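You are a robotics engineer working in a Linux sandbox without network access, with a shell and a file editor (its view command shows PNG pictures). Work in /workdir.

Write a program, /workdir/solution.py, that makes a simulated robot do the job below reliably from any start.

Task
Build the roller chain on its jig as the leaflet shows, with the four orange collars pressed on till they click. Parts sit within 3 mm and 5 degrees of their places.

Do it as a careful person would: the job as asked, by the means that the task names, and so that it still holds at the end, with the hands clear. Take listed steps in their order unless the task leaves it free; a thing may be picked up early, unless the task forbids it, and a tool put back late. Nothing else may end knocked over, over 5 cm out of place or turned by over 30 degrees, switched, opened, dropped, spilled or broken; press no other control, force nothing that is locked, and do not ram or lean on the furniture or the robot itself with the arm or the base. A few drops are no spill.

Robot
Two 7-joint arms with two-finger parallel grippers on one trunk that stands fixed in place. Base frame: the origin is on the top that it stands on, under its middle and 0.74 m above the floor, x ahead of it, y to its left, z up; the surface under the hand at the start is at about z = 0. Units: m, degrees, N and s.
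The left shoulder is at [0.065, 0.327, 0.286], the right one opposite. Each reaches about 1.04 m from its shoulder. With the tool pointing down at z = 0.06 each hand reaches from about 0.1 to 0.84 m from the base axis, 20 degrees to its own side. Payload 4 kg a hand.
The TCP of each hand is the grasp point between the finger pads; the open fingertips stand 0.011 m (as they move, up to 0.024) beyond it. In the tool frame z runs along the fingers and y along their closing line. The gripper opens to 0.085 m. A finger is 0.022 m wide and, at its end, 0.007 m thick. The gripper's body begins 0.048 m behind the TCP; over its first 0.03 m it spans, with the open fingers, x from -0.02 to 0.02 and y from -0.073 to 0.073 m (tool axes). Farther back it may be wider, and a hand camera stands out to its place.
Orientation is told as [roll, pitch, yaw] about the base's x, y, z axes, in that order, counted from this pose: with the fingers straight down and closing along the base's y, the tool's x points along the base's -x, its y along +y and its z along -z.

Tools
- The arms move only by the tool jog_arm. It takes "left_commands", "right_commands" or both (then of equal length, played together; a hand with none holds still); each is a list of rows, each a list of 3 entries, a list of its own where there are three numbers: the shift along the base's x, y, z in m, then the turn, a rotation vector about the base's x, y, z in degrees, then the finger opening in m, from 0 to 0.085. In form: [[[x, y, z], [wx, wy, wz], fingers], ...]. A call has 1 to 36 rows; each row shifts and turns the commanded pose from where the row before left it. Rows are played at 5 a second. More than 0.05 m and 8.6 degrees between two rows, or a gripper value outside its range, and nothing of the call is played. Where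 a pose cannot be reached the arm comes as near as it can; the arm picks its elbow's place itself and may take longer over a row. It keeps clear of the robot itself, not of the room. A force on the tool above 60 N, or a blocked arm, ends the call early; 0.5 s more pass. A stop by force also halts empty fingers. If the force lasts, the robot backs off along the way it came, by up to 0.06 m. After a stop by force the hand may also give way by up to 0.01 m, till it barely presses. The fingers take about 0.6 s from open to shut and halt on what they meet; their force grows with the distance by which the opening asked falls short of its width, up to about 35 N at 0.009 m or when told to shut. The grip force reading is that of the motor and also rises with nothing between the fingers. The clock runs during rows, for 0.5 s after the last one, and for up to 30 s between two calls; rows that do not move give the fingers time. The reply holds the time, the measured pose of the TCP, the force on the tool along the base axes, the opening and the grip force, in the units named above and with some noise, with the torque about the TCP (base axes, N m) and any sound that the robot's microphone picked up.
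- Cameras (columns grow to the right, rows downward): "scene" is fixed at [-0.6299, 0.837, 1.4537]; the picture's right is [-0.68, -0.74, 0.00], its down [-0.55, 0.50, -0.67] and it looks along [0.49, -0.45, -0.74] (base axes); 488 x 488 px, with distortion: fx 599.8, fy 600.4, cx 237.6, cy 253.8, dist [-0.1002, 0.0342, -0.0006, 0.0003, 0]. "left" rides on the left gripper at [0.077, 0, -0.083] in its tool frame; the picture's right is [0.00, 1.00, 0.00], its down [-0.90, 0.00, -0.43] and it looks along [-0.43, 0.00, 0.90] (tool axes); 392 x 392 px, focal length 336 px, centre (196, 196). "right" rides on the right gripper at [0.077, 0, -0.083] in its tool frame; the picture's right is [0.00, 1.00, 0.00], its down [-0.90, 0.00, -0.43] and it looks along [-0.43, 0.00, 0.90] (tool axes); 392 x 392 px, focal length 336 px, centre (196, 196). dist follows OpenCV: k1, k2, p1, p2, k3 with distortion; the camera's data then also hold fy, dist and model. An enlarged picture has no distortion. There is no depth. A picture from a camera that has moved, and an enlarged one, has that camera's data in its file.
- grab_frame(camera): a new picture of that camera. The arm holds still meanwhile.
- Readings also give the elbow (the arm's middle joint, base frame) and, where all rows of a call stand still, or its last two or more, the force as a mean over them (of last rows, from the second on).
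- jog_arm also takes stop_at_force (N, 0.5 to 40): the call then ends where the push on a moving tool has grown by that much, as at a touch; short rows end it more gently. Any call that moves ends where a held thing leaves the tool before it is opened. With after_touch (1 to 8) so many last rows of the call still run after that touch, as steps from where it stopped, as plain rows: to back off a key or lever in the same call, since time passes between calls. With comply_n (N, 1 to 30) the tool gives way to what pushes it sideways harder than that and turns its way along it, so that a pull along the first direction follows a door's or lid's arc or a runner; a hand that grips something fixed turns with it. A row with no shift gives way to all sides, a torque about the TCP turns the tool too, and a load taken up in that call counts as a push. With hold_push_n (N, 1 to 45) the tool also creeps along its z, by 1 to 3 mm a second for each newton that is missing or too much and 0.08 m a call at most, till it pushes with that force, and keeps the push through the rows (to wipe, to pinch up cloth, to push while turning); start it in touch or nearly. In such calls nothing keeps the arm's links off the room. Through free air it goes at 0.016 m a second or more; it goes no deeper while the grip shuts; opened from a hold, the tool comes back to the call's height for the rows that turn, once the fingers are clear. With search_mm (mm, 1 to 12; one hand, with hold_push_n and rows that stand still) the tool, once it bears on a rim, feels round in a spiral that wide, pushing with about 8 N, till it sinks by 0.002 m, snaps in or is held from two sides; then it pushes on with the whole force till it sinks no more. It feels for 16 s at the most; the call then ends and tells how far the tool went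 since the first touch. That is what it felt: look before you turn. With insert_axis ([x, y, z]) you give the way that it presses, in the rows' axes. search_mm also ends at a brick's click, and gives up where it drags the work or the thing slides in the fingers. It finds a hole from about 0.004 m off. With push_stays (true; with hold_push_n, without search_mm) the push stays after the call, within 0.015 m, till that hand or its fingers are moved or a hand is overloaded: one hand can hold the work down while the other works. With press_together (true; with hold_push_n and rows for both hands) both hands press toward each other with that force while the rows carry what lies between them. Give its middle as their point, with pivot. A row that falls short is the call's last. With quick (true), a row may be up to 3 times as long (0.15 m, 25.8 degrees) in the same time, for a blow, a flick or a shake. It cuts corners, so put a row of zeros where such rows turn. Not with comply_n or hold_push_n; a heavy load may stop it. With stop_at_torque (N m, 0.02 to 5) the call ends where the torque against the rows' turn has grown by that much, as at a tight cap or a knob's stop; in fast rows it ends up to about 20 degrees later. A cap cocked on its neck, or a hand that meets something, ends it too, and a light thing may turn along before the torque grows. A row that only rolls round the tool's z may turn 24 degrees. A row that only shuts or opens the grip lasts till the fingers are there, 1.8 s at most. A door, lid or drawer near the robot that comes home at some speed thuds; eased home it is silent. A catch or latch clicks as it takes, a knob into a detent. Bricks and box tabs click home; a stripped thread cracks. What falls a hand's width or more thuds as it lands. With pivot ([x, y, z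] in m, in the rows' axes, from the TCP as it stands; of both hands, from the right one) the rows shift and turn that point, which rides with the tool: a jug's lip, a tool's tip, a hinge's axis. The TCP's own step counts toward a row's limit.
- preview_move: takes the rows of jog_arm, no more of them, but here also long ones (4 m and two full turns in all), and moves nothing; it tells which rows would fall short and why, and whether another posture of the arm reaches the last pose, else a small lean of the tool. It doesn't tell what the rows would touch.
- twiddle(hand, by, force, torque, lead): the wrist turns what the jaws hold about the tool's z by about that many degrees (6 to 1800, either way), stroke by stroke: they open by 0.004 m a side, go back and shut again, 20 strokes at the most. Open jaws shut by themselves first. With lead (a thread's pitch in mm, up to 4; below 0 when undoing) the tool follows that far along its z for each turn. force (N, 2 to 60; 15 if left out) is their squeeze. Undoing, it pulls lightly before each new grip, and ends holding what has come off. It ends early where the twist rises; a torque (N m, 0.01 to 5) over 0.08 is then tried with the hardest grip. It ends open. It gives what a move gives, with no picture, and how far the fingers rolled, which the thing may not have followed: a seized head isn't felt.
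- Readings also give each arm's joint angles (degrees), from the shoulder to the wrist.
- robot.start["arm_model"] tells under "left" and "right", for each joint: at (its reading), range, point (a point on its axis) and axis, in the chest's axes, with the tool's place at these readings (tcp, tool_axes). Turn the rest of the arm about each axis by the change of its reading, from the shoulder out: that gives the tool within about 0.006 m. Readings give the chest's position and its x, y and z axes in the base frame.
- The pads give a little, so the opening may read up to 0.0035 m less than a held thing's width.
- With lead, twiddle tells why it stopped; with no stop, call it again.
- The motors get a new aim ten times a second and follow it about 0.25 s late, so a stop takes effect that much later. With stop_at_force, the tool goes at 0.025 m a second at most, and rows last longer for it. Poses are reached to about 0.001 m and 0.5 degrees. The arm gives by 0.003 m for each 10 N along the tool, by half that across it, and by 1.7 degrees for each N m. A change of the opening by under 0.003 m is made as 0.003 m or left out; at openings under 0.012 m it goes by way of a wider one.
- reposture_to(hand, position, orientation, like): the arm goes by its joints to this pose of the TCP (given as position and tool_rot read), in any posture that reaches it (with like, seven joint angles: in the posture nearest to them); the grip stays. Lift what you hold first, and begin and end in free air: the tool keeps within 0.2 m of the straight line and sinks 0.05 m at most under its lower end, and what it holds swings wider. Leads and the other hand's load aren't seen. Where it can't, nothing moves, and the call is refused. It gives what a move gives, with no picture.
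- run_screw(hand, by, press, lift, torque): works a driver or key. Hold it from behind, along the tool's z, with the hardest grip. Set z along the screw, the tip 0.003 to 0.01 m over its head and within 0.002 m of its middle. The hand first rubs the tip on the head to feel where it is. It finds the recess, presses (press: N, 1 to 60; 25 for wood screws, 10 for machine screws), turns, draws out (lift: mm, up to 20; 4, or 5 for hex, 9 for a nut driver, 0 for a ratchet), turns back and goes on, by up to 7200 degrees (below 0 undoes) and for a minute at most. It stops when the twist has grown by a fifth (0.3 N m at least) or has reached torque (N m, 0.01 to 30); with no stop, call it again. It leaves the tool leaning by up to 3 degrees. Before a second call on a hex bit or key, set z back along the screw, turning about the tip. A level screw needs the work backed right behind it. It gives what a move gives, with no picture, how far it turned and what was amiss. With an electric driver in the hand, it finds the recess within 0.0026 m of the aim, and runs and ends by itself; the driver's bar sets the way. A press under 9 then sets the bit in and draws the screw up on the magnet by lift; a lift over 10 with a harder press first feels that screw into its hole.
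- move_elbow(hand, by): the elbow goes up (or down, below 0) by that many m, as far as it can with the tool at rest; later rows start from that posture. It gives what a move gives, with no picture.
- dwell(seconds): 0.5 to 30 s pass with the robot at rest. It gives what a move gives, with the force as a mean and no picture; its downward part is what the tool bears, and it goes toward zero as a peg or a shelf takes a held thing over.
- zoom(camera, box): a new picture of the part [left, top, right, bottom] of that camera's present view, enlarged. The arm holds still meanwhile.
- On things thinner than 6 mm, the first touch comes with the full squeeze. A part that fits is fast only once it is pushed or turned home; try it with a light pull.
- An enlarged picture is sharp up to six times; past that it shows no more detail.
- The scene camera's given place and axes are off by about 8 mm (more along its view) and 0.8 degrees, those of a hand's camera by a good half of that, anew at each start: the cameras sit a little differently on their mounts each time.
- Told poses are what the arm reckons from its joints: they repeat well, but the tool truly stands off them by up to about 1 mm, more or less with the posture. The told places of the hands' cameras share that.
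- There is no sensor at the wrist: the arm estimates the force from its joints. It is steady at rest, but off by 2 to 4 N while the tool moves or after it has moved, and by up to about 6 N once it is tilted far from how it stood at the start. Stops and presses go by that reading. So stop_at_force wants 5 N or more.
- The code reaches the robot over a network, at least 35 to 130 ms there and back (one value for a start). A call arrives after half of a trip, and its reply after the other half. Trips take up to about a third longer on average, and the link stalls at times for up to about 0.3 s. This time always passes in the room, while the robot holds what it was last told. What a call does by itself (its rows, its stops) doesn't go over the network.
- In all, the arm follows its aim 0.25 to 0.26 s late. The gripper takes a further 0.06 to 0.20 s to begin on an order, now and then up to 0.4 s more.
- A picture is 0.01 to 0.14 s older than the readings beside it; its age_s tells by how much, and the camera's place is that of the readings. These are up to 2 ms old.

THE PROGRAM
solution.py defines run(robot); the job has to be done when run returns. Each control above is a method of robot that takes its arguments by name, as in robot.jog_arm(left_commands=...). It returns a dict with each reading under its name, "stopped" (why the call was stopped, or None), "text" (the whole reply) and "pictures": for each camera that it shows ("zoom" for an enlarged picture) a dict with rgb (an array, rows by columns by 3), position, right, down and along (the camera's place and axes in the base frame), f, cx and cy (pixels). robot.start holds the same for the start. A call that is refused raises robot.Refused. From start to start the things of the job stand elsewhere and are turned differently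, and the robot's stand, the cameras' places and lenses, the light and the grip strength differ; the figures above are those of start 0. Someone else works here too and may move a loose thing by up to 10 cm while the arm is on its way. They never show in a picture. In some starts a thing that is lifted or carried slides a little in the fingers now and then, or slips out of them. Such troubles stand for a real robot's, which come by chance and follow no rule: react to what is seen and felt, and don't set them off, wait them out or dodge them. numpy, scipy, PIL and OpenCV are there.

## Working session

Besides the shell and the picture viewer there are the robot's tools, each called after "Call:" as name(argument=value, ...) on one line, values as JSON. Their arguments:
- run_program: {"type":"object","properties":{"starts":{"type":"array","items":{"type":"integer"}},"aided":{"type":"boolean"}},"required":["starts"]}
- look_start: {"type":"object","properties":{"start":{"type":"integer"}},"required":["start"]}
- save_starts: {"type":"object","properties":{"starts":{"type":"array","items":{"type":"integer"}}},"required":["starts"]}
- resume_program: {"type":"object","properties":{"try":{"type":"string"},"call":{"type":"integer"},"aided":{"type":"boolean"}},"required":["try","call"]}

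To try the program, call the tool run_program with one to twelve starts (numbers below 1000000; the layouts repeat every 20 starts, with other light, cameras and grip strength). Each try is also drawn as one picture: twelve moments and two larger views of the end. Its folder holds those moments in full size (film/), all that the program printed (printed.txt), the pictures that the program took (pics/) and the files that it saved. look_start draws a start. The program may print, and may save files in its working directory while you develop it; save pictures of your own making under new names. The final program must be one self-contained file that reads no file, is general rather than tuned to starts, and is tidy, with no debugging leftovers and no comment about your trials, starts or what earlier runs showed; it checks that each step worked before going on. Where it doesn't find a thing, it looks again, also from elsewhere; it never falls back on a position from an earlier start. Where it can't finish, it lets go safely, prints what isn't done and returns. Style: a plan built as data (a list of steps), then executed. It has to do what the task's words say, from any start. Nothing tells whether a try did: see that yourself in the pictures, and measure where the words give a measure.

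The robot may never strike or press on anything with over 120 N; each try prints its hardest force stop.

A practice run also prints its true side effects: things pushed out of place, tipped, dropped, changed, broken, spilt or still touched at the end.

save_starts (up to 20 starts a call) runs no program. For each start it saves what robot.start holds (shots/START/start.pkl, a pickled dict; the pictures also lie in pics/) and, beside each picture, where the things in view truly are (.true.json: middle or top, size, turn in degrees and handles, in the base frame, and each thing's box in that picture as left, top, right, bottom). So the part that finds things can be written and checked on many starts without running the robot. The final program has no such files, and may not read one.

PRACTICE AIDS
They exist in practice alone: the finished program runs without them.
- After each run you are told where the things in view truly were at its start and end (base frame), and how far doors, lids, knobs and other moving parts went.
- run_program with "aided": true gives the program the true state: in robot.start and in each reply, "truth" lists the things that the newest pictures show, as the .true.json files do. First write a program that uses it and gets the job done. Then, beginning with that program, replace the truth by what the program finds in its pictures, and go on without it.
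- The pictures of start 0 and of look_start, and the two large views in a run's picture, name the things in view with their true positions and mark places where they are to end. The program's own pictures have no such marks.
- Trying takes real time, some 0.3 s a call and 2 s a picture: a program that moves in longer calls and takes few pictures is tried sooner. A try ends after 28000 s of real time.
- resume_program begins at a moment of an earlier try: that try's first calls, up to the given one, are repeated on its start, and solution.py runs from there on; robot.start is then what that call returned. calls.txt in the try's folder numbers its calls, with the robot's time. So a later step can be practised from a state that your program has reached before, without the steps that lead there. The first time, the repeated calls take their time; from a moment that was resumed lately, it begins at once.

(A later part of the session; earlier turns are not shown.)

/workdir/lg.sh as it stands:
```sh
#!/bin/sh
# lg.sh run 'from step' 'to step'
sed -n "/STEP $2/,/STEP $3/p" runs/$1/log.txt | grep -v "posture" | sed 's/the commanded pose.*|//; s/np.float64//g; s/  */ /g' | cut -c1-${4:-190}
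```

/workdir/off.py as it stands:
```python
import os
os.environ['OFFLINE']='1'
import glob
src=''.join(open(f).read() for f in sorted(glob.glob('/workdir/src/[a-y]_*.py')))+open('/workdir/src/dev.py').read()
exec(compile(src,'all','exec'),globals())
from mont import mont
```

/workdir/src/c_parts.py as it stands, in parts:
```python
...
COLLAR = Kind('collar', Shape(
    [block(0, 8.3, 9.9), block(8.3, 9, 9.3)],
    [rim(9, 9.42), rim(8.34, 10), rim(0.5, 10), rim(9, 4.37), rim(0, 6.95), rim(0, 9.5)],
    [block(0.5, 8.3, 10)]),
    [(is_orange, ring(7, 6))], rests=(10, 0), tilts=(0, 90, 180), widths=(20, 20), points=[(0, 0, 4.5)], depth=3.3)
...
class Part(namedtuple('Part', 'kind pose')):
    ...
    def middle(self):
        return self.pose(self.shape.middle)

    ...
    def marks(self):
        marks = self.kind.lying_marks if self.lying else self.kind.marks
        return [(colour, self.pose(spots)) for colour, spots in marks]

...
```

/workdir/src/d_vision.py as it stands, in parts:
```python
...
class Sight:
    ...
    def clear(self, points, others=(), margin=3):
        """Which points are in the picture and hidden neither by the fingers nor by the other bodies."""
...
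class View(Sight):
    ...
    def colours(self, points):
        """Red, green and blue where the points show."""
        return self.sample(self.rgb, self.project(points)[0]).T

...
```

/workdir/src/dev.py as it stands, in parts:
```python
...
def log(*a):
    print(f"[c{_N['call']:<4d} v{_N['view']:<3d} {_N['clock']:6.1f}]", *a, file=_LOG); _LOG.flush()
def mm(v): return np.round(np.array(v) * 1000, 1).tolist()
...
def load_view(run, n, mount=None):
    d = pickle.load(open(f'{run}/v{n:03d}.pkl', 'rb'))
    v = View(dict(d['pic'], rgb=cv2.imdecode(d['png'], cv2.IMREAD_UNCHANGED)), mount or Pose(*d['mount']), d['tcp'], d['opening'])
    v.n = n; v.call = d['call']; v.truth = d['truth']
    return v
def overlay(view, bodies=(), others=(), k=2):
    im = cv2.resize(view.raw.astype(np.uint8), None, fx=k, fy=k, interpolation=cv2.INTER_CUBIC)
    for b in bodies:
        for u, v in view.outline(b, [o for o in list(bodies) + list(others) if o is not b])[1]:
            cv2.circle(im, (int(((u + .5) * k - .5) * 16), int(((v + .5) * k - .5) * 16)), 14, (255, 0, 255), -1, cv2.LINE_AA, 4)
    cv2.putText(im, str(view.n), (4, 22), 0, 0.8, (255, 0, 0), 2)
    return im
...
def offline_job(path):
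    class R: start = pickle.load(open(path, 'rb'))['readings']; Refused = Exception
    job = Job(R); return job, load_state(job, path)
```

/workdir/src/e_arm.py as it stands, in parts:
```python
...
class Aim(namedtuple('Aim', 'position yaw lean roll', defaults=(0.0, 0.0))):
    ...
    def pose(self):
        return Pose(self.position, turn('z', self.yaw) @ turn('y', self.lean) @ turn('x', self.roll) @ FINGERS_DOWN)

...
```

Call:
run_program(starts=[50,51,52,53,54,55,56,57,58,59])

```text
start 50: the program ran to its end; ended at 957 s after 421 calls; force stops 0; side effects: none; picture: runs/023_start50/film.png
truly, at the start (base frame, m): chain jig middle [0.27, 0.12, 0.019], turned -90.0 degrees; chain pin middle [0.235, 0.507, 0.034], turned -53.0 degrees; chain pin middle [0.267, 0.466, 0.034], turned 17.0 degrees; chain pin middle [0.298, 0.424, 0.034], turned 87.0 degrees; chain pin middle [0.33, 0.383, 0.034], turned 157.0 degrees; carrier peg middle [0.309, 0.509, 0.04], turned 127.0 degrees; carrier peg middle [0.351, 0.453, 0.04], turned 127.0 degrees; outer plate middle [0.112, -0.048, 0.022], turned -81.0 degrees; outer plate middle [0.128, -0.159, 0.022], turned -81.0 degrees; outer plate middle [0.171, -0.039, 0.022], turned -81.0 degrees; outer plate middle [0.188, -0.15, 0.022], turned -81.0 degrees; inner link middle [0.414, -0.082, 0.015], turned -91.0 degrees; inner link middle [0.32, -0.209, 0.015], turned -87.0 degrees; inner link middle [0.391, -0.199, 0.015], turned -80.0 degrees; snap collar middle [0.191, 0.474, 0.015], turned 127.0 degrees; snap collar middle [0.223, 0.432, 0.015], turned 127.0 degrees
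truly, at the end (base frame, m): chain jig middle [0.27, 0.12, 0.019], turned -90.0 degrees; chain pin middle [0.27, 0.195, 0.042], turned 113.0 degrees; carrier peg middle [0.27, 0.045, 0.075], turned 128.0 degrees; carrier peg middle [0.27, 0.195, 0.075], turned 128.0 degrees; outer plate middle [0.27, 0.07, 0.059], turned -90.0 degrees; outer plate middle [0.27, 0.17, 0.059], turned -90.0 degrees; outer plate middle [0.27, 0.17, 0.025], turned -90.0 degrees; outer plate middle [0.27, 0.07, 0.025], turned -90.0 degrees; inner link middle [0.27, 0.22, 0.042], turned 90.0 degrees; inner link middle [0.27, 0.02, 0.042], turned -90.0 degrees; inner link middle [0.27, 0.12, 0.042], turned -90.0 degrees; snap collar middle [0.27, 0.095, 0.067], turned 122.0 degrees; snap collar middle [0.27, 0.045, 0.067], turned 123.0 degrees; snap collar middle [0.27, 0.145, 0.067], turned 127.0 degrees; setting ring middle [0.39, -0.59, 0.009], turned -90.0 degrees; setting ring middle [0.27, -0.52, 0.009], turned -65.0 degrees
lower plate 1-2: the right arm was stopped: stopped in row 7 (right hand): the held thing left the tool; the commanded pose is now the measured one

start 51: the program ran to its end; ended at 910 s after 410 calls; force stops 0; side effects: none; picture: runs/023_start51/film.png
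truly, at the start (base frame, m): chain jig middle [0.27, 0.02, 0.019], turned -90.0 degrees; chain pin middle [0.362, 0.415, 0.034], turned -88.0 degrees; chain pin middle [0.363, 0.363, 0.034], turned -18.0 degrees; chain pin middle [0.364, 0.311, 0.034], turned 52.0 degrees; chain pin middle [0.366, 0.259, 0.034], turned 122.0 degrees; carrier peg middle [0.423, 0.373, 0.04], turned 92.0 degrees; carrier peg middle [0.425, 0.304, 0.04], turned 92.0 degrees; outer plate middle [0.231, -0.234, 0.022], turned -107.0 degrees; outer plate middle [0.197, -0.341, 0.022], turned -107.0 degrees; outer plate middle [0.288, -0.251, 0.022], turned -107.0 degrees; outer plate middle [0.255, -0.358, 0.022], turned -107.0 degrees; inner link middle [0.412, -0.158, 0.015], turned -69.0 degrees; inner link middle [0.379, -0.383, 0.015], turned -107.0 degrees; inner link middle [0.501, -0.248, 0.015], turned -116.0 degrees; snap collar middle [0.307, 0.413, 0.015], turned 92.0 degrees; snap collar middle [0.308, 0.361, 0.015], turned 92.0 degrees
truly, at the end (base frame, m): chain jig middle [0.27, 0.02, 0.019], turned -90.0 degrees; carrier peg middle [0.27, 0.095, 0.075], turned 91.0 degrees; carrier peg middle [0.27, -0.055, 0.075], turned 97.0 degrees; outer plate middle [0.27, -0.03, 0.025], turned 90.0 degrees; outer plate middle [0.27, -0.03, 0.059], turned -90.0 degrees; outer plate middle [0.27, 0.07, 0.025], turned -90.0 degrees; outer plate middle [0.27, 0.07, 0.059], turned -90.0 degrees; inner link middle [0.27, -0.08, 0.042], turned -90.0 degrees; inner link middle [0.27, 0.02, 0.042], turned 90.0 degrees; snap collar middle [0.27, -0.005, 0.067], turned 97.0 degrees; snap collar middle [0.27, -0.055, 0.067], turned 90.0 degrees; snap collar middle [0.27, 0.045,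 0.067], turned 98.0 degrees; snap collar middle [0.27, 0.095, 0.067], turned 92.0 degrees; setting ring middle [0.37, -0.605, 0.009], turned -115.0 degrees; setting ring middle [0.27, -0.62, 0.009], turned -65.0 degrees; setting ring middle [0.35, -0.51, 0.009], turned -40.0 degrees
inner link 4-B: the right arm was stopped: stopped in row 8 (right hand): the held thing left the tool; the commanded pose is now the measured one

start 52: the program ran to its end; ended at 861 s after 388 calls; force stops 0; side effects: none; picture: runs/023_start52/film.png
truly, at the start (base frame, m): chain jig middle [0.27, 0.02, 0.019], turned -90.0 degrees; chain pin middle [0.348, 0.449, 0.034], turned -104.0 degrees; chain pin middle [0.336, 0.399, 0.034], turned -34.0 degrees; chain pin middle [0.323, 0.348, 0.034], turned 36.0 degrees; chain pin middle [0.311, 0.298, 0.034], turned 106.0 degrees; carrier peg middle [0.396, 0.393, 0.04], turned 76.0 degrees; carrier peg middle [0.379, 0.325, 0.04], turned 76.0 degrees; outer plate middle [0.193, -0.229, 0.022], turned -84.0 degrees; outer plate middle [0.204, -0.34, 0.022], turned -84.0 degrees; outer plate middle [0.253, -0.223, 0.022], turned -84.0 degrees; outer plate middle [0.264, -0.334, 0.022], turned -84.0 degrees; inner link middle [0.333, -0.266, 0.015], turned -105.0 degrees; inner link middle [0.386, -0.368, 0.015], turned -71.0 degrees; inner link middle [0.389, -0.233, 0.015], turned -87.0 degrees; snap collar middle [0.295, 0.462, 0.015], turned 76.0 degrees; snap collar middle [0.282, 0.412, 0.015], turned 76.0 degrees
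truly, at the end (base frame, m): chain jig middle [0.27, 0.02, 0.019], turned -90.0 degrees; carrier peg middle [0.27, 0.095, 0.075], turned 76.0 degrees; carrier peg middle [0.27, -0.055, 0.075], turned 76.0 degrees; outer plate middle [0.27, 0.07, 0.059], turned -90.0 degrees; outer plate middle [0.27, -0.03, 0.059], turned 90.0 degrees; outer plate middle [0.27, 0.07, 0.025], turned -90.0 degrees; outer plate middle [0.27, -0.03, 0.025], turned -90.0 degrees; inner link middle [0.27, 0.12, 0.042], turned -90.0 degrees; inner link middle [0.27, -0.08, 0.042], turned 90.0 degrees; inner link middle [0.27, 0.02, 0.042], turned -90.0 degrees; snap collar middle [0.27, 0.045, 0.067], turned 74.0 degrees; snap collar middle [0.27, -0.005, 0.067], turned 76.0 degrees; snap collar middle [0.27, -0.055, 0.067], turned 79.0 degrees; snap collar middle [0.27, 0.095, 0.067], turned 76.0 degrees; setting ring middle [0.37, -0.605, 0.009], turned -115.0 degrees; setting ring middle [0.27, -0.62, 0.009], turned -65.0 degrees

start 53: the program ran to its end; ended at 1065 s after 408 calls; force stops 0; side effects: none; picture: runs/023_start53/film.png
truly, at the start (base frame, m): chain jig middle [0.27, 0.02, 0.019], turned -90.0 degrees; chain pin middle [0.324, 0.456, 0.034], turned -119.0 degrees; chain pin middle [0.299, 0.41, 0.034], turned -49.0 degrees; chain pin middle [0.274, 0.365, 0.034], turned 21.0 degrees; chain pin middle [0.248, 0.32, 0.034], turned 91.0 degrees; carrier peg middle [0.356, 0.389, 0.04], turned 61.0 degrees; carrier peg middle [0.321, 0.328, 0.04], turned 61.0 degrees; outer plate middle [0.209, -0.245, 0.022], turned -100.0 degrees; outer plate middle [0.19, -0.355, 0.022], turned -100.0 degrees; outer plate middle [0.268, -0.255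, 0.022], turned -100.0 degrees; outer plate middle [0.249, -0.365, 0.022], turned -100.0 degrees; inner link middle [0.358, -0.215, 0.015], turned -113.0 degrees; inner link middle [0.368, -0.368, 0.015], turned -73.0 degrees; inner link middle [0.495, -0.253, 0.015], turned -108.0 degrees; snap collar middle [0.277, 0.483, 0.015], turned 61.0 degrees; snap collar middle [0.251, 0.437, 0.015], turned 61.0 degrees
truly, at the end (base frame, m): chain jig middle [0.27, 0.02, 0.019], turned -90.0 degrees; carrier peg middle [0.27, -0.055, 0.075], turned 62.0 degrees; carrier peg middle [0.27, 0.095, 0.075], turned 61.0 degrees; outer plate middle [0.27, 0.07, 0.025], turned -90.0 degrees; outer plate middle [0.27, 0.07, 0.059], turned 90.0 degrees; outer plate middle [0.27, -0.03, 0.059], turned 90.0 degrees; inner link middle [0.27, 0.02, 0.042], turned -90.0 degrees; inner link middle [0.27, 0.12, 0.042], turned -90.0 degrees; inner link middle [0.27, -0.08, 0.042], turned -90.0 degrees; snap collar middle [0.27, -0.055, 0.067], turned 62.0 degrees; snap collar middle [0.27, -0.005, 0.067], turned 55.0 degrees; snap collar middle [0.27, 0.045, 0.067], turned 59.0 degrees; snap collar middle [0.27, 0.095, 0.067], turned 60.0 degrees; setting ring middle [0.37, -0.605, 0.009], turned -115.0 degrees; setting ring middle [0.27, -0.62, 0.009], turned -65.0 degrees; setting ring middle [0.35, -0.51, 0.009], turned -40.0 degrees
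inner link 4-B: the right arm was stopped: stopped in row 19 (right hand): the held thing left the tool; the commanded pose is now the measured one

start 54: the program ran to its end; ended at 1415 s after 515 calls; force stops 0; side effects: none; picture: runs/023_start54/film.png
truly, at the start (base frame, m): chain jig middle [0.27, 0.02, 0.019], turned -90.0 degrees; chain pin middle [0.353, 0.414, 0.034], turned -121.0 degrees; chain pin middle [0.327, 0.369, 0.034], turned -51.0 degrees; chain pin middle [0.301, 0.324, 0.034], turned 19.0 degrees; chain pin middle [0.274, 0.279, 0.034], turned 89.0 degrees; carrier peg middle [0.383, 0.346, 0.04], turned 59.0 degrees; carrier peg middle [0.348, 0.286, 0.04], turned 59.0 degrees; outer plate middle [0.154, -0.266, 0.022], turned -83.0 degrees; outer plate middle [0.169, -0.377, 0.022], turned -83.0 degrees; outer plate middle [0.213, -0.258, 0.022], turned -83.0 degrees; outer plate middle [0.228, -0.369, 0.022], turned -83.0 degrees; inner link middle [0.441, -0.193, 0.015], turned -102.0 degrees; inner link middle [0.363, -0.384, 0.015], turned -122.0 degrees; inner link middle [0.54, -0.291, 0.015], turned -127.0 degrees; snap collar middle [0.306, 0.442, 0.015], turned 59.0 degrees; snap collar middle [0.28, 0.397, 0.015], turned 59.0 degrees
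truly, at the end (base frame, m): chain jig middle [0.27, 0.02, 0.019], turned -90.0 degrees; chain pin middle [0.27, -0.005, 0.042], turned -50.0 degrees; carrier peg middle [0.27, -0.055, 0.075], turned 59.0 degrees; carrier peg middle [0.27, 0.095, 0.075], turned 60.0 degrees; outer plate middle [0.27, 0.07, 0.059], turned -90.0 degrees; outer plate middle [0.27, -0.03, 0.059], turned 90.0 degrees; outer plate middle [0.27, 0.07, 0.025], turned -90.0 degrees; outer plate middle [0.27, -0.03, 0.025], turned 90.0 degrees; inner link middle [0.27, -0.08, 0.042], turned -90.0 degrees; inner link middle [0.27, 0.12, 0.042], turned -90.0 degrees; inner link middle [0.27, 0.02, 0.042], turned -90.0 degrees; snap collar middle [0.27, 0.045, 0.067], turned 56.0 degrees; snap collar middle [0.27, 0.095, 0.067], turned 59.0 degrees; snap collar middle [0.27, -0.005, 0.067], turned 59.0 degrees; setting ring middle [0.37, -0.605, 0.009], turned -115.0 degrees; setting ring middle [0.35, -0.51, 0.009], turned -40.0 degrees

start 55: the program ran to its end; ended at 944 s after 387 calls; force stops 0; side effects: none; picture: runs/023_start55/film.png
truly, at the start (base frame, m): chain jig middle [0.22, 0.07, 0.019], turned -90.0 degrees; chain pin middle [0.286, 0.465, 0.034], turned -83.0 degrees; chain pin middle [0.292, 0.414, 0.034], turned -13.0 degrees; chain pin middle [0.298, 0.362, 0.034], turned 57.0 degrees; chain pin middle [0.304, 0.31, 0.034], turned 127.0 degrees; carrier peg middle [0.351, 0.429, 0.04], turned 97.0 degrees; carrier peg middle [0.359, 0.36, 0.04], turned 97.0 degrees; outer plate middle [0.167, -0.233, 0.022], turned -71.0 degrees; outer plate middle [0.204, -0.339, 0.022], turned -71.0 degrees; outer plate middle [0.224, -0.213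, 0.022], turned -71.0 degrees; outer plate middle [0.26, -0.319, 0.022], turned -71.0 degrees; inner link middle [0.348, -0.107, 0.015], turned -93.0 degrees; inner link middle [0.334, -0.34, 0.015], turned -94.0 degrees; inner link middle [0.423, -0.26, 0.015], turned -89.0 degrees; snap collar middle [0.231, 0.459, 0.015], turned 97.0 degrees; snap collar middle [0.237, 0.407, 0.015], turned 97.0 degrees
truly, at the end (base frame, m): chain jig middle [0.22, 0.07, 0.019], turned -90.0 degrees; carrier peg middle [0.22, 0.145, 0.075], turned 95.0 degrees; carrier peg middle [0.22, -0.005, 0.075], turned 97.0 degrees; outer plate middle [0.22, 0.12, 0.059], turned -90.0 degrees; outer plate middle [0.22, 0.02, 0.059], turned 90.0 degrees; outer plate middle [0.22, 0.02, 0.025], turned -91.0 degrees; outer plate middle [0.22, 0.12, 0.025], turned 90.0 degrees; inner link middle [0.22, 0.07, 0.042], turned -90.0 degrees; inner link middle [0.22, -0.03, 0.042], turned -90.0 degrees; inner link middle [0.22, 0.17, 0.042], turned 90.0 degrees; snap collar middle [0.22, 0.095, 0.067], turned 97.0 degrees; snap collar middle [0.22, 0.045, 0.067], turned 97.0 degrees; snap collar middle [0.22, -0.005, 0.067], turned 96.0 degrees; snap collar middle [0.22, 0.145, 0.067], turned 97.0 degrees; setting ring middle [0.32, -0.555, 0.009], turned -115.0 degrees; setting ring middle [0.34, -0.64, 0.009], turned -90.0 degrees

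start 56: the program ran to its end; ended at 866 s after 414 calls; force stops 0; side effects: none; picture: runs/023_start56/film.png
truly, at the start (base frame, m): chain jig middle [0.27, 0.32, 0.019], turned -90.0 degrees; chain pin middle [0.307, 0.725, 0.034], turned -62.0 degrees; chain pin middle [0.332, 0.68, 0.034], turned 8.0 degrees; chain pin middle [0.356, 0.634, 0.034], turned 78.0 degrees; chain pin middle [0.381, 0.588, 0.034], turned 148.0 degrees; carrier peg middle [0.38, 0.716, 0.04], turned 118.0 degrees; carrier peg middle [0.413, 0.654, 0.04], turned 118.0 degrees; outer plate middle [0.186, 0.073, 0.022], turned -124.0 degrees; outer plate middle [0.124, -0.02, 0.022], turned -124.0 degrees; outer plate middle [0.236, 0.04, 0.022], turned -124.0 degrees; outer plate middle [0.174, -0.053, 0.022], turned -124.0 degrees; inner link middle [0.466, 0.119, 0.015], turned -105.0 degrees; inner link middle [0.388, -0.042, 0.015], turned -126.0 degrees; inner link middle [0.403, 0.071, 0.015], turned -82.0 degrees; snap collar middle [0.259, 0.699, 0.015], turned 118.0 degrees; snap collar middle [0.283, 0.654, 0.015], turned 118.0 degrees
truly, at the end (base frame, m): chain jig middle [0.27, 0.32, 0.019], turned -90.0 degrees; chain pin middle [0.27, 0.295, 0.042], turned -61.0 degrees; chain pin middle [0.27, 0.395, 0.042], turned 22.0 degrees; chain pin middle [0.27, 0.345, 0.042], turned 91.0 degrees; chain pin middle [0.27, 0.245, 0.042], turned 14.0 degrees; carrier peg middle [0.27, 0.245, 0.075], turned 118.0 degrees; carrier peg middle [0.27, 0.395, 0.075], turned 117.0 degrees; outer plate middle [0.27, 0.27, 0.059], turned -90.0 degrees; outer plate middle [0.27, 0.37, 0.059], turned -90.0 degrees; outer plate middle [0.27, 0.27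, 0.025], turned -90.0 degrees; outer plate middle [0.27, 0.37, 0.025], turned -90.0 degrees; inner link middle [0.27, 0.32, 0.042], turned 90.0 degrees; inner link middle [0.27, 0.22, 0.042], turned -90.0 degrees; inner link middle [0.27, 0.42, 0.042], turned 90.0 degrees; snap collar middle [0.27, 0.395, 0.067], turned 116.0 degrees; snap collar middle [0.27, 0.345, 0.067], turned 133.0 degrees
inner link 2-3: the inner link is not where it was

start 57: the program ran to its end; ended at 925 s after 410 calls; force stops 0; side effects: none; picture: runs/023_start57/film.png
truly, at the start (base frame, m): chain jig middle [0.27, 0.02, 0.019], turned -90.0 degrees; chain pin middle [0.294, 0.452, 0.034], turned -67.0 degrees; chain pin middle [0.315, 0.404, 0.034], turned 3.0 degrees; chain pin middle [0.335, 0.356, 0.034], turned 73.0 degrees; chain pin middle [0.356, 0.308, 0.034], turned 143.0 degrees; carrier peg middle [0.366, 0.436, 0.04], turned 113.0 degrees; carrier peg middle [0.394, 0.372, 0.04], turned 113.0 degrees; outer plate middle [0.249, -0.226, 0.022], turned -99.0 degrees; outer plate middle [0.309, -0.235, 0.022], turned -99.0 degrees; outer plate middle [0.292, -0.346, 0.022], turned -99.0 degrees; inner link middle [0.38, -0.231, 0.015], turned -86.0 degrees; inner link middle [0.402, -0.345, 0.015], turned -89.0 degrees; inner link middle [0.465, -0.307, 0.015], turned -97.0 degrees; snap collar middle [0.244, 0.43, 0.015], turned 113.0 degrees; snap collar middle [0.264, 0.382, 0.015], turned 113.0 degrees; snap collar middle [0.285, 0.334, 0.015], turned 113.0 degrees
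truly, at the end (base frame, m): chain jig middle [0.27, 0.02, 0.019], turned -90.0 degrees; chain pin middle [0.27, -0.055, 0.042], turned 114.0 degrees; carrier peg middle [0.27, 0.095, 0.075], turned 113.0 degrees; carrier peg middle [0.27, -0.055, 0.075], turned 112.0 degrees; outer plate middle [0.27, 0.07, 0.025], turned -90.0 degrees; outer plate middle [0.27, 0.07, 0.059], turned -90.0 degrees; outer plate middle [0.27, -0.03, 0.025], turned -90.0 degrees; outer plate middle [0.27, -0.03, 0.059], turned -90.0 degrees; inner link middle [0.27, -0.08, 0.042], turned -90.0 degrees; inner link middle [0.27, 0.12, 0.042], turned -90.0 degrees; inner link middle [0.27, 0.02, 0.042], turned 90.0 degrees; snap collar middle [0.27, 0.095, 0.067], turned 129.0 degrees; snap collar middle [0.27, 0.045, 0.067], turned 117.0 degrees; snap collar middle [0.27, -0.005, 0.067], turned 113.0 degrees; snap collar middle [0.27, -0.055, 0.067], turned 116.0 degrees; setting ring middle [0.37, -0.605, 0.009], turned -115.0 degrees
inner link 2-3: the inner link is not where it was

start 58: the program ran to its end; ended at 843 s after 405 calls; force stops 0; side effects: none; picture: runs/023_start58/film.png
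truly, at the start (base frame, m): chain jig middle [0.27, 0.32, 0.019], turned -90.0 degrees; chain pin middle [0.292, 0.701, 0.034], turned -80.0 degrees; chain pin middle [0.301, 0.65, 0.034], turned -10.0 degrees; chain pin middle [0.31, 0.599, 0.034], turned 60.0 degrees; chain pin middle [0.319, 0.548, 0.034], turned 130.0 degrees; carrier peg middle [0.359, 0.669, 0.04], turned 100.0 degrees; carrier peg middle [0.371, 0.6, 0.04], turned 100.0 degrees; outer plate middle [0.137, 0.038, 0.022], turned -70.0 degrees; outer plate middle [0.175, -0.067, 0.022], turned -70.0 degrees; outer plate middle [0.194, 0.058, 0.022], turned -70.0 degrees; outer plate middle [0.231, -0.047, 0.022], turned -70.0 degrees; inner link middle [0.374, 0.197, 0.015], turned -108.0 degrees; inner link middle [0.371, 0.078, 0.015], turned -95.0 degrees; inner link middle [0.379, -0.024, 0.015], turned -70.0 degrees; snap collar middle [0.238, 0.692, 0.015], turned 100.0 degrees; snap collar middle [0.247, 0.641, 0.015], turned 100.0 degrees
truly, at the end (base frame, m): chain jig middle [0.27, 0.32, 0.019], turned -90.0 degrees; chain pin middle [0.27, 0.295, 0.042], turned -82.0 degrees; chain pin middle [0.27, 0.395, 0.042], turned 8.0 degrees; chain pin middle [0.27, 0.345, 0.042], turned 74.0 degrees; chain pin middle [0.27, 0.245, 0.042], turned 23.0 degrees; carrier peg middle [0.27, 0.395, 0.075], turned 130.0 degrees; carrier peg middle [0.27, 0.245, 0.075], turned 54.0 degrees; outer plate middle [0.27, 0.37, 0.059], turned 90.0 degrees; outer plate middle [0.27, 0.37, 0.025], turned 90.0 degrees; outer plate middle [0.27, 0.27, 0.059], turned -90.0 degrees; outer plate middle [0.27, 0.27, 0.025], turned 90.0 degrees; inner link middle [0.27, 0.42, 0.042], turned -90.0 degrees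; inner link middle [0.27, 0.32, 0.042], turned 90.0 degrees; inner link middle [0.27, 0.22, 0.042], turned 90.0 degrees; snap collar middle [0.27, 0.295, 0.067], turned 98.0 degrees; snap collar middle [0.27, 0.245, 0.067], turned -5.0 degrees
lower plate 3-4: the left arm was stopped: stopped in row 7 (left hand): the held thing left the tool; the commanded pose is now the measured one

start 59: the program ran to its end; ended at 890 s after 414 calls; force stops 0; side effects: none; picture: runs/023_start59/film.png
truly, at the start (base frame, m): chain jig middle [0.27, 0.32, 0.019], turned -90.0 degrees; chain pin middle [0.208, 0.718, 0.034], turned -75.0 degrees; chain pin middle [0.222, 0.668, 0.034], turned -5.0 degrees; chain pin middle [0.236, 0.618, 0.034], turned 65.0 degrees; chain pin middle [0.25, 0.568, 0.034], turned 135.0 degrees; carrier peg middle [0.278, 0.693, 0.04], turned 105.0 degrees; carrier peg middle [0.296, 0.625, 0.04], turned 105.0 degrees; outer plate middle [0.198, 0.041, 0.022], turned -112.0 degrees; outer plate middle [0.157, -0.063, 0.022], turned -112.0 degrees; outer plate middle [0.254, 0.019, 0.022], turned -112.0 degrees; outer plate middle [0.213, -0.085, 0.022], turned -112.0 degrees; inner link middle [0.437, 0.154, 0.015], turned -98.0 degrees; inner link middle [0.365, -0.105, 0.015], turned -121.0 degrees; inner link middle [0.36, 0.045, 0.015], turned -119.0 degrees; snap collar middle [0.155, 0.704, 0.015], turned 105.0 degrees; snap collar middle [0.169, 0.654, 0.015], turned 105.0 degrees
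truly, at the end (base frame, m): chain jig middle [0.27, 0.32, 0.019], turned -90.0 degrees; chain pin middle [0.27, 0.245, 0.042], turned -92.0 degrees; chain pin middle [0.27, 0.295, 0.042], turned -23.0 degrees; chain pin middle [0.27, 0.345, 0.042], turned 46.0 degrees; chain pin middle [0.27, 0.395, 0.042], turned 74.0 degrees; carrier peg middle [0.27, 0.245, 0.075], turned 105.0 degrees; carrier peg middle [0.27, 0.395, 0.075], turned 120.0 degrees; outer plate middle [0.27, 0.27, 0.025], turned -90.0 degrees; outer plate middle [0.27, 0.27, 0.059], turned 90.0 degrees; outer plate middle [0.27, 0.37, 0.025], turned 90.0 degrees; outer plate middle [0.27, 0.37, 0.059], turned -90.0 degrees; inner link middle [0.27, 0.22, 0.042], turned -90.0 degrees; inner link middle [0.27, 0.32, 0.042], turned -90.0 degrees; inner link middle [0.27, 0.42, 0.042], turned -90.0 degrees; snap collar middle [0.27, 0.395, 0.067], turned 32.0 degrees; snap collar middle [0.27, 0.345, 0.067], turned -134.0 degrees
collar 2: the left arm does not reach its place
collar 4: the left arm was stopped: stopped in row 8 (left hand): the held thing left the tool; the commanded pose is now the measured one
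```

```bash
cd /workdir; cat > sm.sh <<'EOF'
#!/bin/sh
for r in runs/$1_start*; do l=$r/log.txt; echo "== ${r#runs/}: $(grep -o 'DONE\|TROUBLE\|CRASH' $l) retries $(grep -c RETRY $l) snaps $(grep -c snap $l) press $(grep -c PRESS $l) clearing $(grep -c clearing $l) search $(grep -c ' search ' $l) miss $(grep -c ' miss ' $l) | $(grep -o 'grasp [0-9.]* [a-z]' $l | sed 's/grasp //; s/\.[0-9] //' | tr '\n' ' ')| cpu $(tail -1 $l | awk '{printf "%d", $NF}')"; done
EOF
chmod +x sm.sh; ./sm.sh 023; ./lg.sh 023_start59 'collar 2' 'collar 3' 250; grep -n "STEP\|search\|clearing\|identify\|triang" runs/023_start54/log.txt | sed 's/np.float64//g' | cut -c1-200
```

```text
== 023_start50: DONE retries 1 snaps 4 press 0 clearing 0 search 1 miss 0 | 10l 9l 9l 9l 12r 8r 16l 6r 3r 8l 32r 51l 17l 20l 22l 23l 2l 2l | cpu 320
== 023_start51: DONE retries 1 snaps 4 press 0 clearing 0 search 1 miss 0 | 4l 3l 3l 4l 7l 20l 4l 5r 5r 7r 40r 55r 5r 9r 15l 13l 2l 2l | cpu 289
== 023_start52: DONE retries 0 snaps 4 press 0 clearing 0 search 0 miss 0 | 4l 5l 7l 8l 14l 34l 6l 2l 9r 36r 57r 7r 14l 14l 19l 2l 2l | cpu 287
== 023_start53: DONE retries 1 snaps 4 press 0 clearing 0 search 1 miss 0 | 5l 9l 11r 17l 11l 35r 1r 5r 6r 75r 50r 68r 14l 17l 26l 35l 3l 5l | cpu 570
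== 023_start54: DONE retries 0 snaps 4 press 0 clearing 0 search 9 miss 0 | 4l 6l 8r 13r 39r 41r 1r 1r 6r 52r 54r 13l 17r 20l 23l 3l 3l | cpu 649
== 023_start55: DONE retries 0 snaps 4 press 0 clearing 0 search 0 miss 0 | 11l 10l 9l 10l 38r 31l 10r 2r 254r 56r 49r 7r 21l 22l 24l 3l 3l | cpu 425
== 023_start56: DONE retries 1 snaps 4 press 0 clearing 0 search 2 miss 0 | 12l 13l 14l 12l 18r 35l 7r 30r 30r 21l 19r 51l 9l 11l 12l 11l 8l 9l | cpu 195
== 023_start57: DONE retries 1 snaps 4 press 1 clearing 0 search 1 miss 0 | 4l 5l 7l 8l 6l 10l 2l 5r 2r 3r 25l 55r 6r 14r 22l 19l 2l 2l | cpu 287
== 023_start58: DONE retries 1 snaps 4 press 0 clearing 0 search 1 miss 0 | 11l 13l 14l 12l 19r 34l 32l 6r 30r 21l 23r 68l 9l 11l 13l 11l 7l 9l | cpu 185
== 023_start59: DONE retries 2 snaps 4 press 0 clearing 0 search 1 miss 3 | 12l 14l 13l 11l 31l 18r 20l 31r 4r 32l 31l 11l 12l 13l 12l 25l 9l 7l | cpu 187
[c289 v105 609.9] STEP collar 2 109
[c289 v105 609.9] grasp 12.4 left <[170.5, 654.1, 36.7] y-165.0 l-6.0 r0.0> tilt 0 [0.0, 0.0, 4.5] 20.0 42.0 112
[c291 v106 615.6] pinpoint [169.4, 653.3, 11.0] -0.0 0.9 
[c293 v107 617.9] pinpoint [169.5, 653.5, 11.1] -0.0 0.82 
[c294 v107 620.8] at [0.1, 0.3, 0.1] None
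[c295 v107 622.4] gripped 20.4 43.5 [0.0, -0.3, -0.1]
[c296 v107 624.7] seating 8.8 <[270.5, 344.9, 89.4] y-165.3 l-6.1 r0.1>
[c298 v108 628.8] held 0.74 147 moved [-0.3, -0.3, -1.6] [ 0.7 -21.7 0.1] blend 0.6 
[c299 v109 628.8] support pin 2 0.86 104 [-24.8, -0.4, 66.1] 0.2
[c300 v109 630.9] > jog_arm None | left hand out of reach, approached as far as the arm can: row 2 (row 2: joint 4 at its end (1 is at the shoulder); short by 0.002 m and 7.0 degrees) [267.8, 344.1, 116.5]
[c300 v109 630.9] miss 18.6 <[267.8, 344.1, 116.5] y-165.1 l1.3 r0.3> <[263.3, 343.1, 98.5] y-165.0 l15.5 r0.9> [-2.1, 7.1, 2.5, 144.7, -0.8, 26.8, -9.6]
[c301 v109 632.0] > jog_arm None | left hand out of reach, approached as far as the arm can: row 1 (row 1: joint 4 at its end (1 is at the shoulder); short by 0.009 m and 7.0 degrees) [267.3, 344.0, 115.4]
[c301 v109 632.0] miss 17.4 <[267.3, 344.0, 115.4] y-165.1 l2.2 r0.3> <[263.3, 343.1, 98.5] y-165.0 l15.5 r0.9> [-15.6, 7.5, -12.7, 145.2, 4.1, 25.3, -15.5]
[c302 v109 633.0] > jog_arm None | left hand out of reach, approached as far as the arm can: row 1 (row 1: joint 4 at its end (1 is at the shoulder); short by 0.008 m and 6.0 degrees) [268.4, 343.9, 115.6]
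[c302 v109 633.0] miss 17.9 <[268.4, 343.9, 115.6] y-165.1 l2.2 r0.3> <[263.3, 343.1, 98.5] y-165.0 l15.5 r0.9> [-25.4, 8.3, -23.7, 144.7, 8.1, 25.7, -20.2]
[c302 v109 633.0] RETRY collar 2 the left arm does not reach its place
[c304 v109 635.5] STRAIGHTEN [-25.5, 8.1, -23.8, 144.7, 7.8, 25.9, -19.9]
[c306 v109 640.1] seating 130.2 <[273.0, 338.7, 86.7] y-60.0 l15.5 r0.9>
[c308 v110 644.3] held 0.79 146 moved [-0.1, -0.0, 0.5] [ 0.2 -1.2 0.1] blend 0.0 
[c309 v111 644.3] support pin 2 0.9 104 [-24.7, -0.0, 66.1] 0.2
[c311 v112 647.5] held 0.78 146 moved [0.1, 0.0, -0.1] [ 0.2 -0.1 0.1] blend 0.0 
[c312 v112 649.4] start [-0.4, 0.0, 7.4] [0.5, -0.8, 0.2]
[c313 v112 653.8] > jog_arm stopped in row 19 (left hand): the force on the tool changed by as much as was asked; heard: snap [273.5, 338.0, 87.2]
[c313 v112 653.8] end [0.0, -0.2, 0.4] [-0.5, 0.0, 0.6] [0.19, -0.05, 0.03] 19.2 True
[c317 v113 659.0] inspect 0.9 157 [0.3, -0.2, 0.4] 0.2 -0.0 
[c317 v113 659.0] STEP collar 3 114
48:[c79   v38   184.0]   search collar [] 58
52:[c87   v42   196.4]   search collar [([553.3, 137.7, 52.2], 87), ([170.2, -216.6, 69.2], 89), ([533.0, 94.1, 43.1], 87)] 69
54:[c89   v43   209.9]    identify [553.3, 137.7, 52.2] [((0.0), 4, [571.9, 132.9, 13.0]), ((0.0), 3, [554.6, 140.0, 24.4]), ((0.0), 88, [538.8, 148.0, 21.5])]
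56:[c91   v44   220.0]    identify [170.2, -216.6, 69.2] [((0.0), 1, [136.1, -224.6, 16.4]), ((0.0), 1, [136.3, -224.5, 18.9]), ((0.0), 92, [178.1, -205.9, 30.4])]
58:[c93   v45   228.8]    identify [533.0, 94.1, 43.1] [((0.0), 3, [533.6, 121.3, 0.7]), ((0.0), 1, [516.8, 103.4, 25.7]), ((0.0), 88, [529.8, 115.0, 17.1])]
60:[c98   v49   236.7]   search collar [([227.1, 311.8, 6.4], 2), ([356.9, 263.9, 48.7], 92), ([367.7, 281.7, 42.5], 91), ([346.8, 247.6, 58.9], 92)] 95
62:[c100  v50   249.1]    identify [227.1, 311.8, 6.4] [((0.92), 3, [227.5, 308.0, 15.1]), ((0.92), 3, [227.6, 308.1, 15.1]), ((0.7), 177, [227.5, 307.8, 14.7])]
64:[c102  v51   255.5]    triangulate 0.93 [227.4, 307.9, 15.0] 1 foot 10.4 
66:[c104  v52   260.1]    identify [356.9, 263.9, 48.7] [((0.0), 4, [349.1, 289.7, 19.5]), ((0.0), 3, [349.2, 288.6, 6.0]), ((0.0), 90, [358.2, 264.0, 36.1])]
68:[c106  v53   267.2]    identify [367.7, 281.7, 42.5] [((0.0), 7, [343.6, 288.7, -0.9]), ((0.0), 3, [344.5, 288.5, -1.0]), ((0.0), 90, [359.5, 267.0, 34.8])]
70:[c111  v57   276.1]   search collar [([235.4, -389.8, 39.7], 84), ([206.1, -234.8, 7.0], 92), ([145.1, -242.3, 7.5], 86), ([236.5, -332.8, 38.7], 89)] 124
73:[c115  v58   299.2]    identify [235.4, -389.8, 39.7] [((0.0), 1, [236.6, -394.8, 5.9]), ((0.0), 3, [236.3, -394.3, 13.6]), ((0.0), 91, [248.1, -378.5, 42.3])]
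77:[c121  v59   322.8]    identify [206.1, -234.8, 7.0] [((0.0), 1, [218.1, -246.8, 5.6]), ((0.0), 0, [213.0, -227.5, 5.6]), ((0.0), 86, [229.7, -238.9, 25.8])]
81:[c127  v60   346.5]    identify [145.1, -242.3, 7.5] [((0.0), 4, [156.5, -257.2, 6.2]), ((0.0), 1, [151.5, -235.2, 22.1]), ((0.0), 86, [138.8, -215.8, 25.7])]
84:[c134  v64   366.9]   search collar [([499.3, -40.6, 49.1], 88), ([504.8, -11.2, 45.5], 88)] 142
86:[c136  v65   372.9]    identify [499.3, -40.6, 49.1] [((0.0), 1, [493.3, -27.8, 5.9]), ((0.0), 2, [494.4, -13.7, 27.4]), ((0.0), 90, [498.2, -47.6, 37.4])]
88:[c138  v66   379.9]    identify [504.8, -11.2, 45.5] [((0.0), 3, [499.9, 9.3, -0.6]), ((0.0), 1, [537.7, -0.7, 18.1]), ((0.0), 90, [505.2, -9.8, 38.3])]
92:[c146  v70   401.4]   search collar [([305.1, 438.6, 29.1], 1), ([283.7, 386.8, 52.3], 172), ([392.1, 317.7, -9.6], 96), ([527.2, 427.9, 53.3], 90)] 178
95:[c150  v71   435.7]    identify [305.1, 438.6, 29.1] [((0.83), 5, [305.8, 441.9, 15.0]), ((0.83), 4, [305.6, 441.8, 14.8]), ((0.62), 176, [305.6, 441.8, 15.4])]
97:[c152  v72   443.1]    triangulate 0.83 [306.0, 441.5, 15.0] 1 foot 10.3 
99:[c154  v73   448.2]    identify [283.7, 386.8, 52.3] [((0.79), 6, [279.1, 397.6, 15.0]), ((0.79), 6, [279.1, 397.6, 15.0]), ((0.59), 174, [279.2, 397.7, 14.7])]
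102:[c156  v74   460.8]    triangulate 0.83 [279.4, 397.3, 15.5] 1 foot 10.9 
104:[c158  v75   465.5]    identify [392.1, 317.7, -9.6] [((0.0), 2, [401.9, 349.1, 15.0]), ((0.0), 1, [401.9, 349.3, 10.1]), ((0.0), 90, [376.5, 296.0, 27.7])]
106:[c163  v79   473.2]   search collar [([540.8, 498.3, -3.8], 85), ([536.8, 479.1, 34.1], 85), ([539.8, 461.4, 66.1], 95), ([560.1, 465.1, 10.4], 98)] 223
108:[c165  v80   498.4]    identify [540.8, 498.3, -3.8] [((0.51), 88, [543.4, 510.1, 42.8]), ((0.37), 169, [546.0, 525.1, 29.0]), ((0.35), 12, [546.0, 524.7, 31.1])]
110:[c167  v81   506.7]    triangulate 0.28 [543.0, 510.7, 36.1] 92 foot 26.1 
112:[c169  v82   511.4]    identify [536.8, 479.1, 34.1] [((0.46), 90, [541.2, 470.2, 16.9]), ((0.45), 90, [541.0, 466.6, 16.3]), ((0.21), 1, [540.8, 441.7, 20.9])]
114:[c171  v83   519.4]    triangulate 0.31 [541.1, 469.8, 5.5] 90 foot -4.3 
116:[c173  v84   524.0]    identify [539.8, 461.4, 66.1] [((0.4), 91, [541.4, 478.3, 26.0]), ((0.4), 90, [542.0, 479.0, 5.8]), ((0.27), 171, [542.4, 435.9, 24.5])]
118:[c175  v85   531.7]    triangulate 0.33 [541.4, 478.8, 24.9] 91 foot 15.0 
121:[c181  v89   542.1]   search collar [] 262
125:[c189  v93   564.7]   search collar [([252.2, 351.8, 8.6], 7), ([383.7, 380.1, 56.4], 92)] 280
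128:[c193  v94   593.1]    identify [252.2, 351.8, 8.6] [((0.89), 3, [253.2, 352.2, 16.2]), ((0.89), 5, [252.8, 352.4, 16.0]), ((0.69), 175, [253.0, 352.0, 15.2])]
131:[c197  v95   615.5]    triangulate 0.91 [253.0, 352.3, 15.1] 1 foot 10.5 
132:[c197  v95   615.5] STEP pin 1 290
148:[c215  v101  649.2] STEP pin 2 292
164:[c233  v107  682.2] STEP pin 3 296
182:[c254  v113  730.2] STEP pin 4 302
199:[c274  v119  768.6] STEP lower plate 1-2 310
216:[c292  v125  817.2] STEP lower plate 3-4 325
233:[c310  v131  860.4] STEP inner link A-1 339
250:[c328  v137  892.2] STEP inner link 2-3 341
267:[c346  v143  927.3] STEP inner link 4-B 346
284:[c364  v149  962.4] STEP upper plate 1-2 350
301:[c382  v155 1025.8] STEP upper plate 3-4 422
318:[c400  v161 1084.2] STEP collar 1 488
336:[c419  v167 1150.2] STEP collar 2 523
354:[c438  v173 1218.0] STEP collar 3 559
373:[c460  v179 1292.5] STEP collar 4 616
390:[c478  v185 1346.3] STEP peg 1 642
406:[c496  v191 1376.7] STEP peg 4 644
```

```bash
cd /workdir; grep -B12 -A8 PRESS runs/023_start57/log.txt | grep -v posture | cut -c1-190; ./lg.sh 023_start55 'inner link 4-B' 'upper plate 1-2'; cat > t26.py <<'EOF'
from off import *
from PIL import Image
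run='runs/023_start54'
ims=[overlay(load_view(run,n),k=1) for n in (8,10,13,49)]
Image.fromarray(np.hstack(ims)).save('tmp/b.png')
import re
st=min(glob.glob(run+'/state_*.pkl'),key=lambda s:int(re.findall(r'state_(\d+)',s)[0]))
job, idx = offline_job(st)
for n in (8,10,13,49):
    v=load_view(run,n,job.arms['left'].mount)
    for p in job.loose:
        if p.kind is COLLAR and v.clear(p.middle[None])[0]:
            print(n,mm(p.middle),np.median(v.colours(p.marks[0][1]),axis=1).round(),'wood',v.colours(p.pose(np.array([[0.02,0,0]]))).round().ravel())
EOF
python3 t26.py
```

```text
[c296  v109  644.5]    pinpoint [305.5, 287.1, 10.8] -0.0 0.91 
[c298  v110  646.6]    pinpoint [305.2, 287.5, 10.8] -0.0 0.87 
[c299  v110  649.4]    at [0.0, 0.5, -0.6] None
[c300  v110  651.4]    gripped 19.6 34.5 [1.4, -0.9, 0.8]
[c301  v110  653.6]   seating 3.7 <[270.2, -54.4, 87.7] y-75.0 l-0.1 r-0.0>
[c303  v111  658.4]    held 0.87 142 moved [0.1, 0.0, -0.4] [ 0.5 -0.  -0. ] blend 0.4 
[c304  v112  658.4]    support pin 1 0.89 104 [-74.1, -0.9, 66.1] 0.1
[c306  v113  660.9]    held 0.88 140 moved [-0.0, 0.0, 0.0] [-0.1 -0.2  0. ] blend 0.2 
[c307  v113  662.7]    start [0.1, 0.4, 6.6] [0.8, -0.2, 1.0]
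[c308  v113  667.7]    > jog_arm stopped in row 22 (right hand): the force on the tool changed by as much as was asked; the commanded pose now lies on th |  [270.2, -52.8, 86.4]
[c308  v113  667.7]    end [-0.3, 1.1, -0.9] [0.8, -1.3, 3.5] [-0.07, 0.28, -0.17] 19.2 False
[c310  v113  671.1]    PRESS <[270.6, -54.2, 95.1] y-60.0 l0.0 r0.0>
[c312  v113  680.0]    > jog_arm None | heard: snap [271.1, -53.8, 95.0]
[c313  v113  681.8]    pressed [0.0, -0.2, 0.1] True
[c317  v114  686.9]    inspect 0.86 160 [-0.2, 0.4, 0.6] 0.4 -0.0 
[c317  v114  686.9] STEP collar 2 203
[c317  v114  686.9]   grasp 14.1 right <[283.8, 333.3, 35.7] y-150.0 l3.0 r0.0> tilt 0 [0.0, 0.0, 4.5] 20.0 42.0 215
[c220 v82 483.2] STEP inner link 4-B 117
[c220 v82 483.2] grasp 254.3 right <[333.3, -339.0, 27.6] y-94.2 l-6.0 r0.0> tilt 0 [0.0, 0.0, 15.0] 28.0 44.0 217
[c222 v83 516.5] pinpoint [333.2, -340.5, -0.6] 85.8 0.84 
[c224 v84 518.5] pinpoint [332.9, -340.3, -0.6] 85.8 0.83 
[c225 v84 522.5] at [-0.3, 0.4, 0.7] None
[c226 v84 523.9] gripped 28.0 39.5 [0.6, -0.6, 0.4]
[c227 v84 526.1] seating 4.1 <[219.3, -28.6, 53.8] y-89.8 l-6.0 r0.1>
[c229 v85 530.0] held 0.78 225 moved [-0.1, -0.4, 0.1] [-0. 0. 0.1] blend 0.1 
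[c230 v86 530.0] support pin 4 0.86 148 [75.3, 0.2, 65.8] 0.2
[c230 v86 530.0] support post B 0.91 114 [125.4, 0.5, 39.0] 0.1
[c232 v87 533.3] held 0.79 225 moved [0.0, 0.0, -0.0] [ 0. 0. -0.] blend 0.1 
[c233 v87 535.4] start [0.8, 0.4, 42.5] [-0.3, 0.3, -2.0]
[c234 v87 540.8] end [0.3, 0.2, 0.9] [-0.9, 0.4, -1.3] [0.04, -0.08, 0.03] 28.0 False
[c238 v88 546.0] inspect 0.77 245 [0.1, 0.0, -0.9] 0.4 -0.1 
[c238 v88 546.0] STEP upper plate 1-2 218
8 [227.4, 307.9, 14.6] [254. 203. 145.] wood [255. 238. 189.]
8 [306.0, 441.5, 14.7] [252. 198. 140.] wood [254. 217. 162.]
8 [279.4, 397.3, 14.6] [255. 218. 164.] wood [254. 222. 171.]
8 [253.0, 352.3, 14.6] [254. 217. 165.] wood [255. 232. 184.]
10 [306.0, 441.5, 14.7] [249. 178. 125.] wood [233. 195. 146.]
10 [279.4, 397.3, 14.6] [253. 197. 148.] wood [237. 201. 155.]
13 [306.0, 441.5, 14.7] [255. 200. 137.] wood [247. 205. 150.]
13 [279.4, 397.3, 14.6] [255. 199. 135.] wood [243. 202. 149.]
49 [227.4, 307.9, 14.6] [219. 126.  72.] wood [180. 150. 110.]
```

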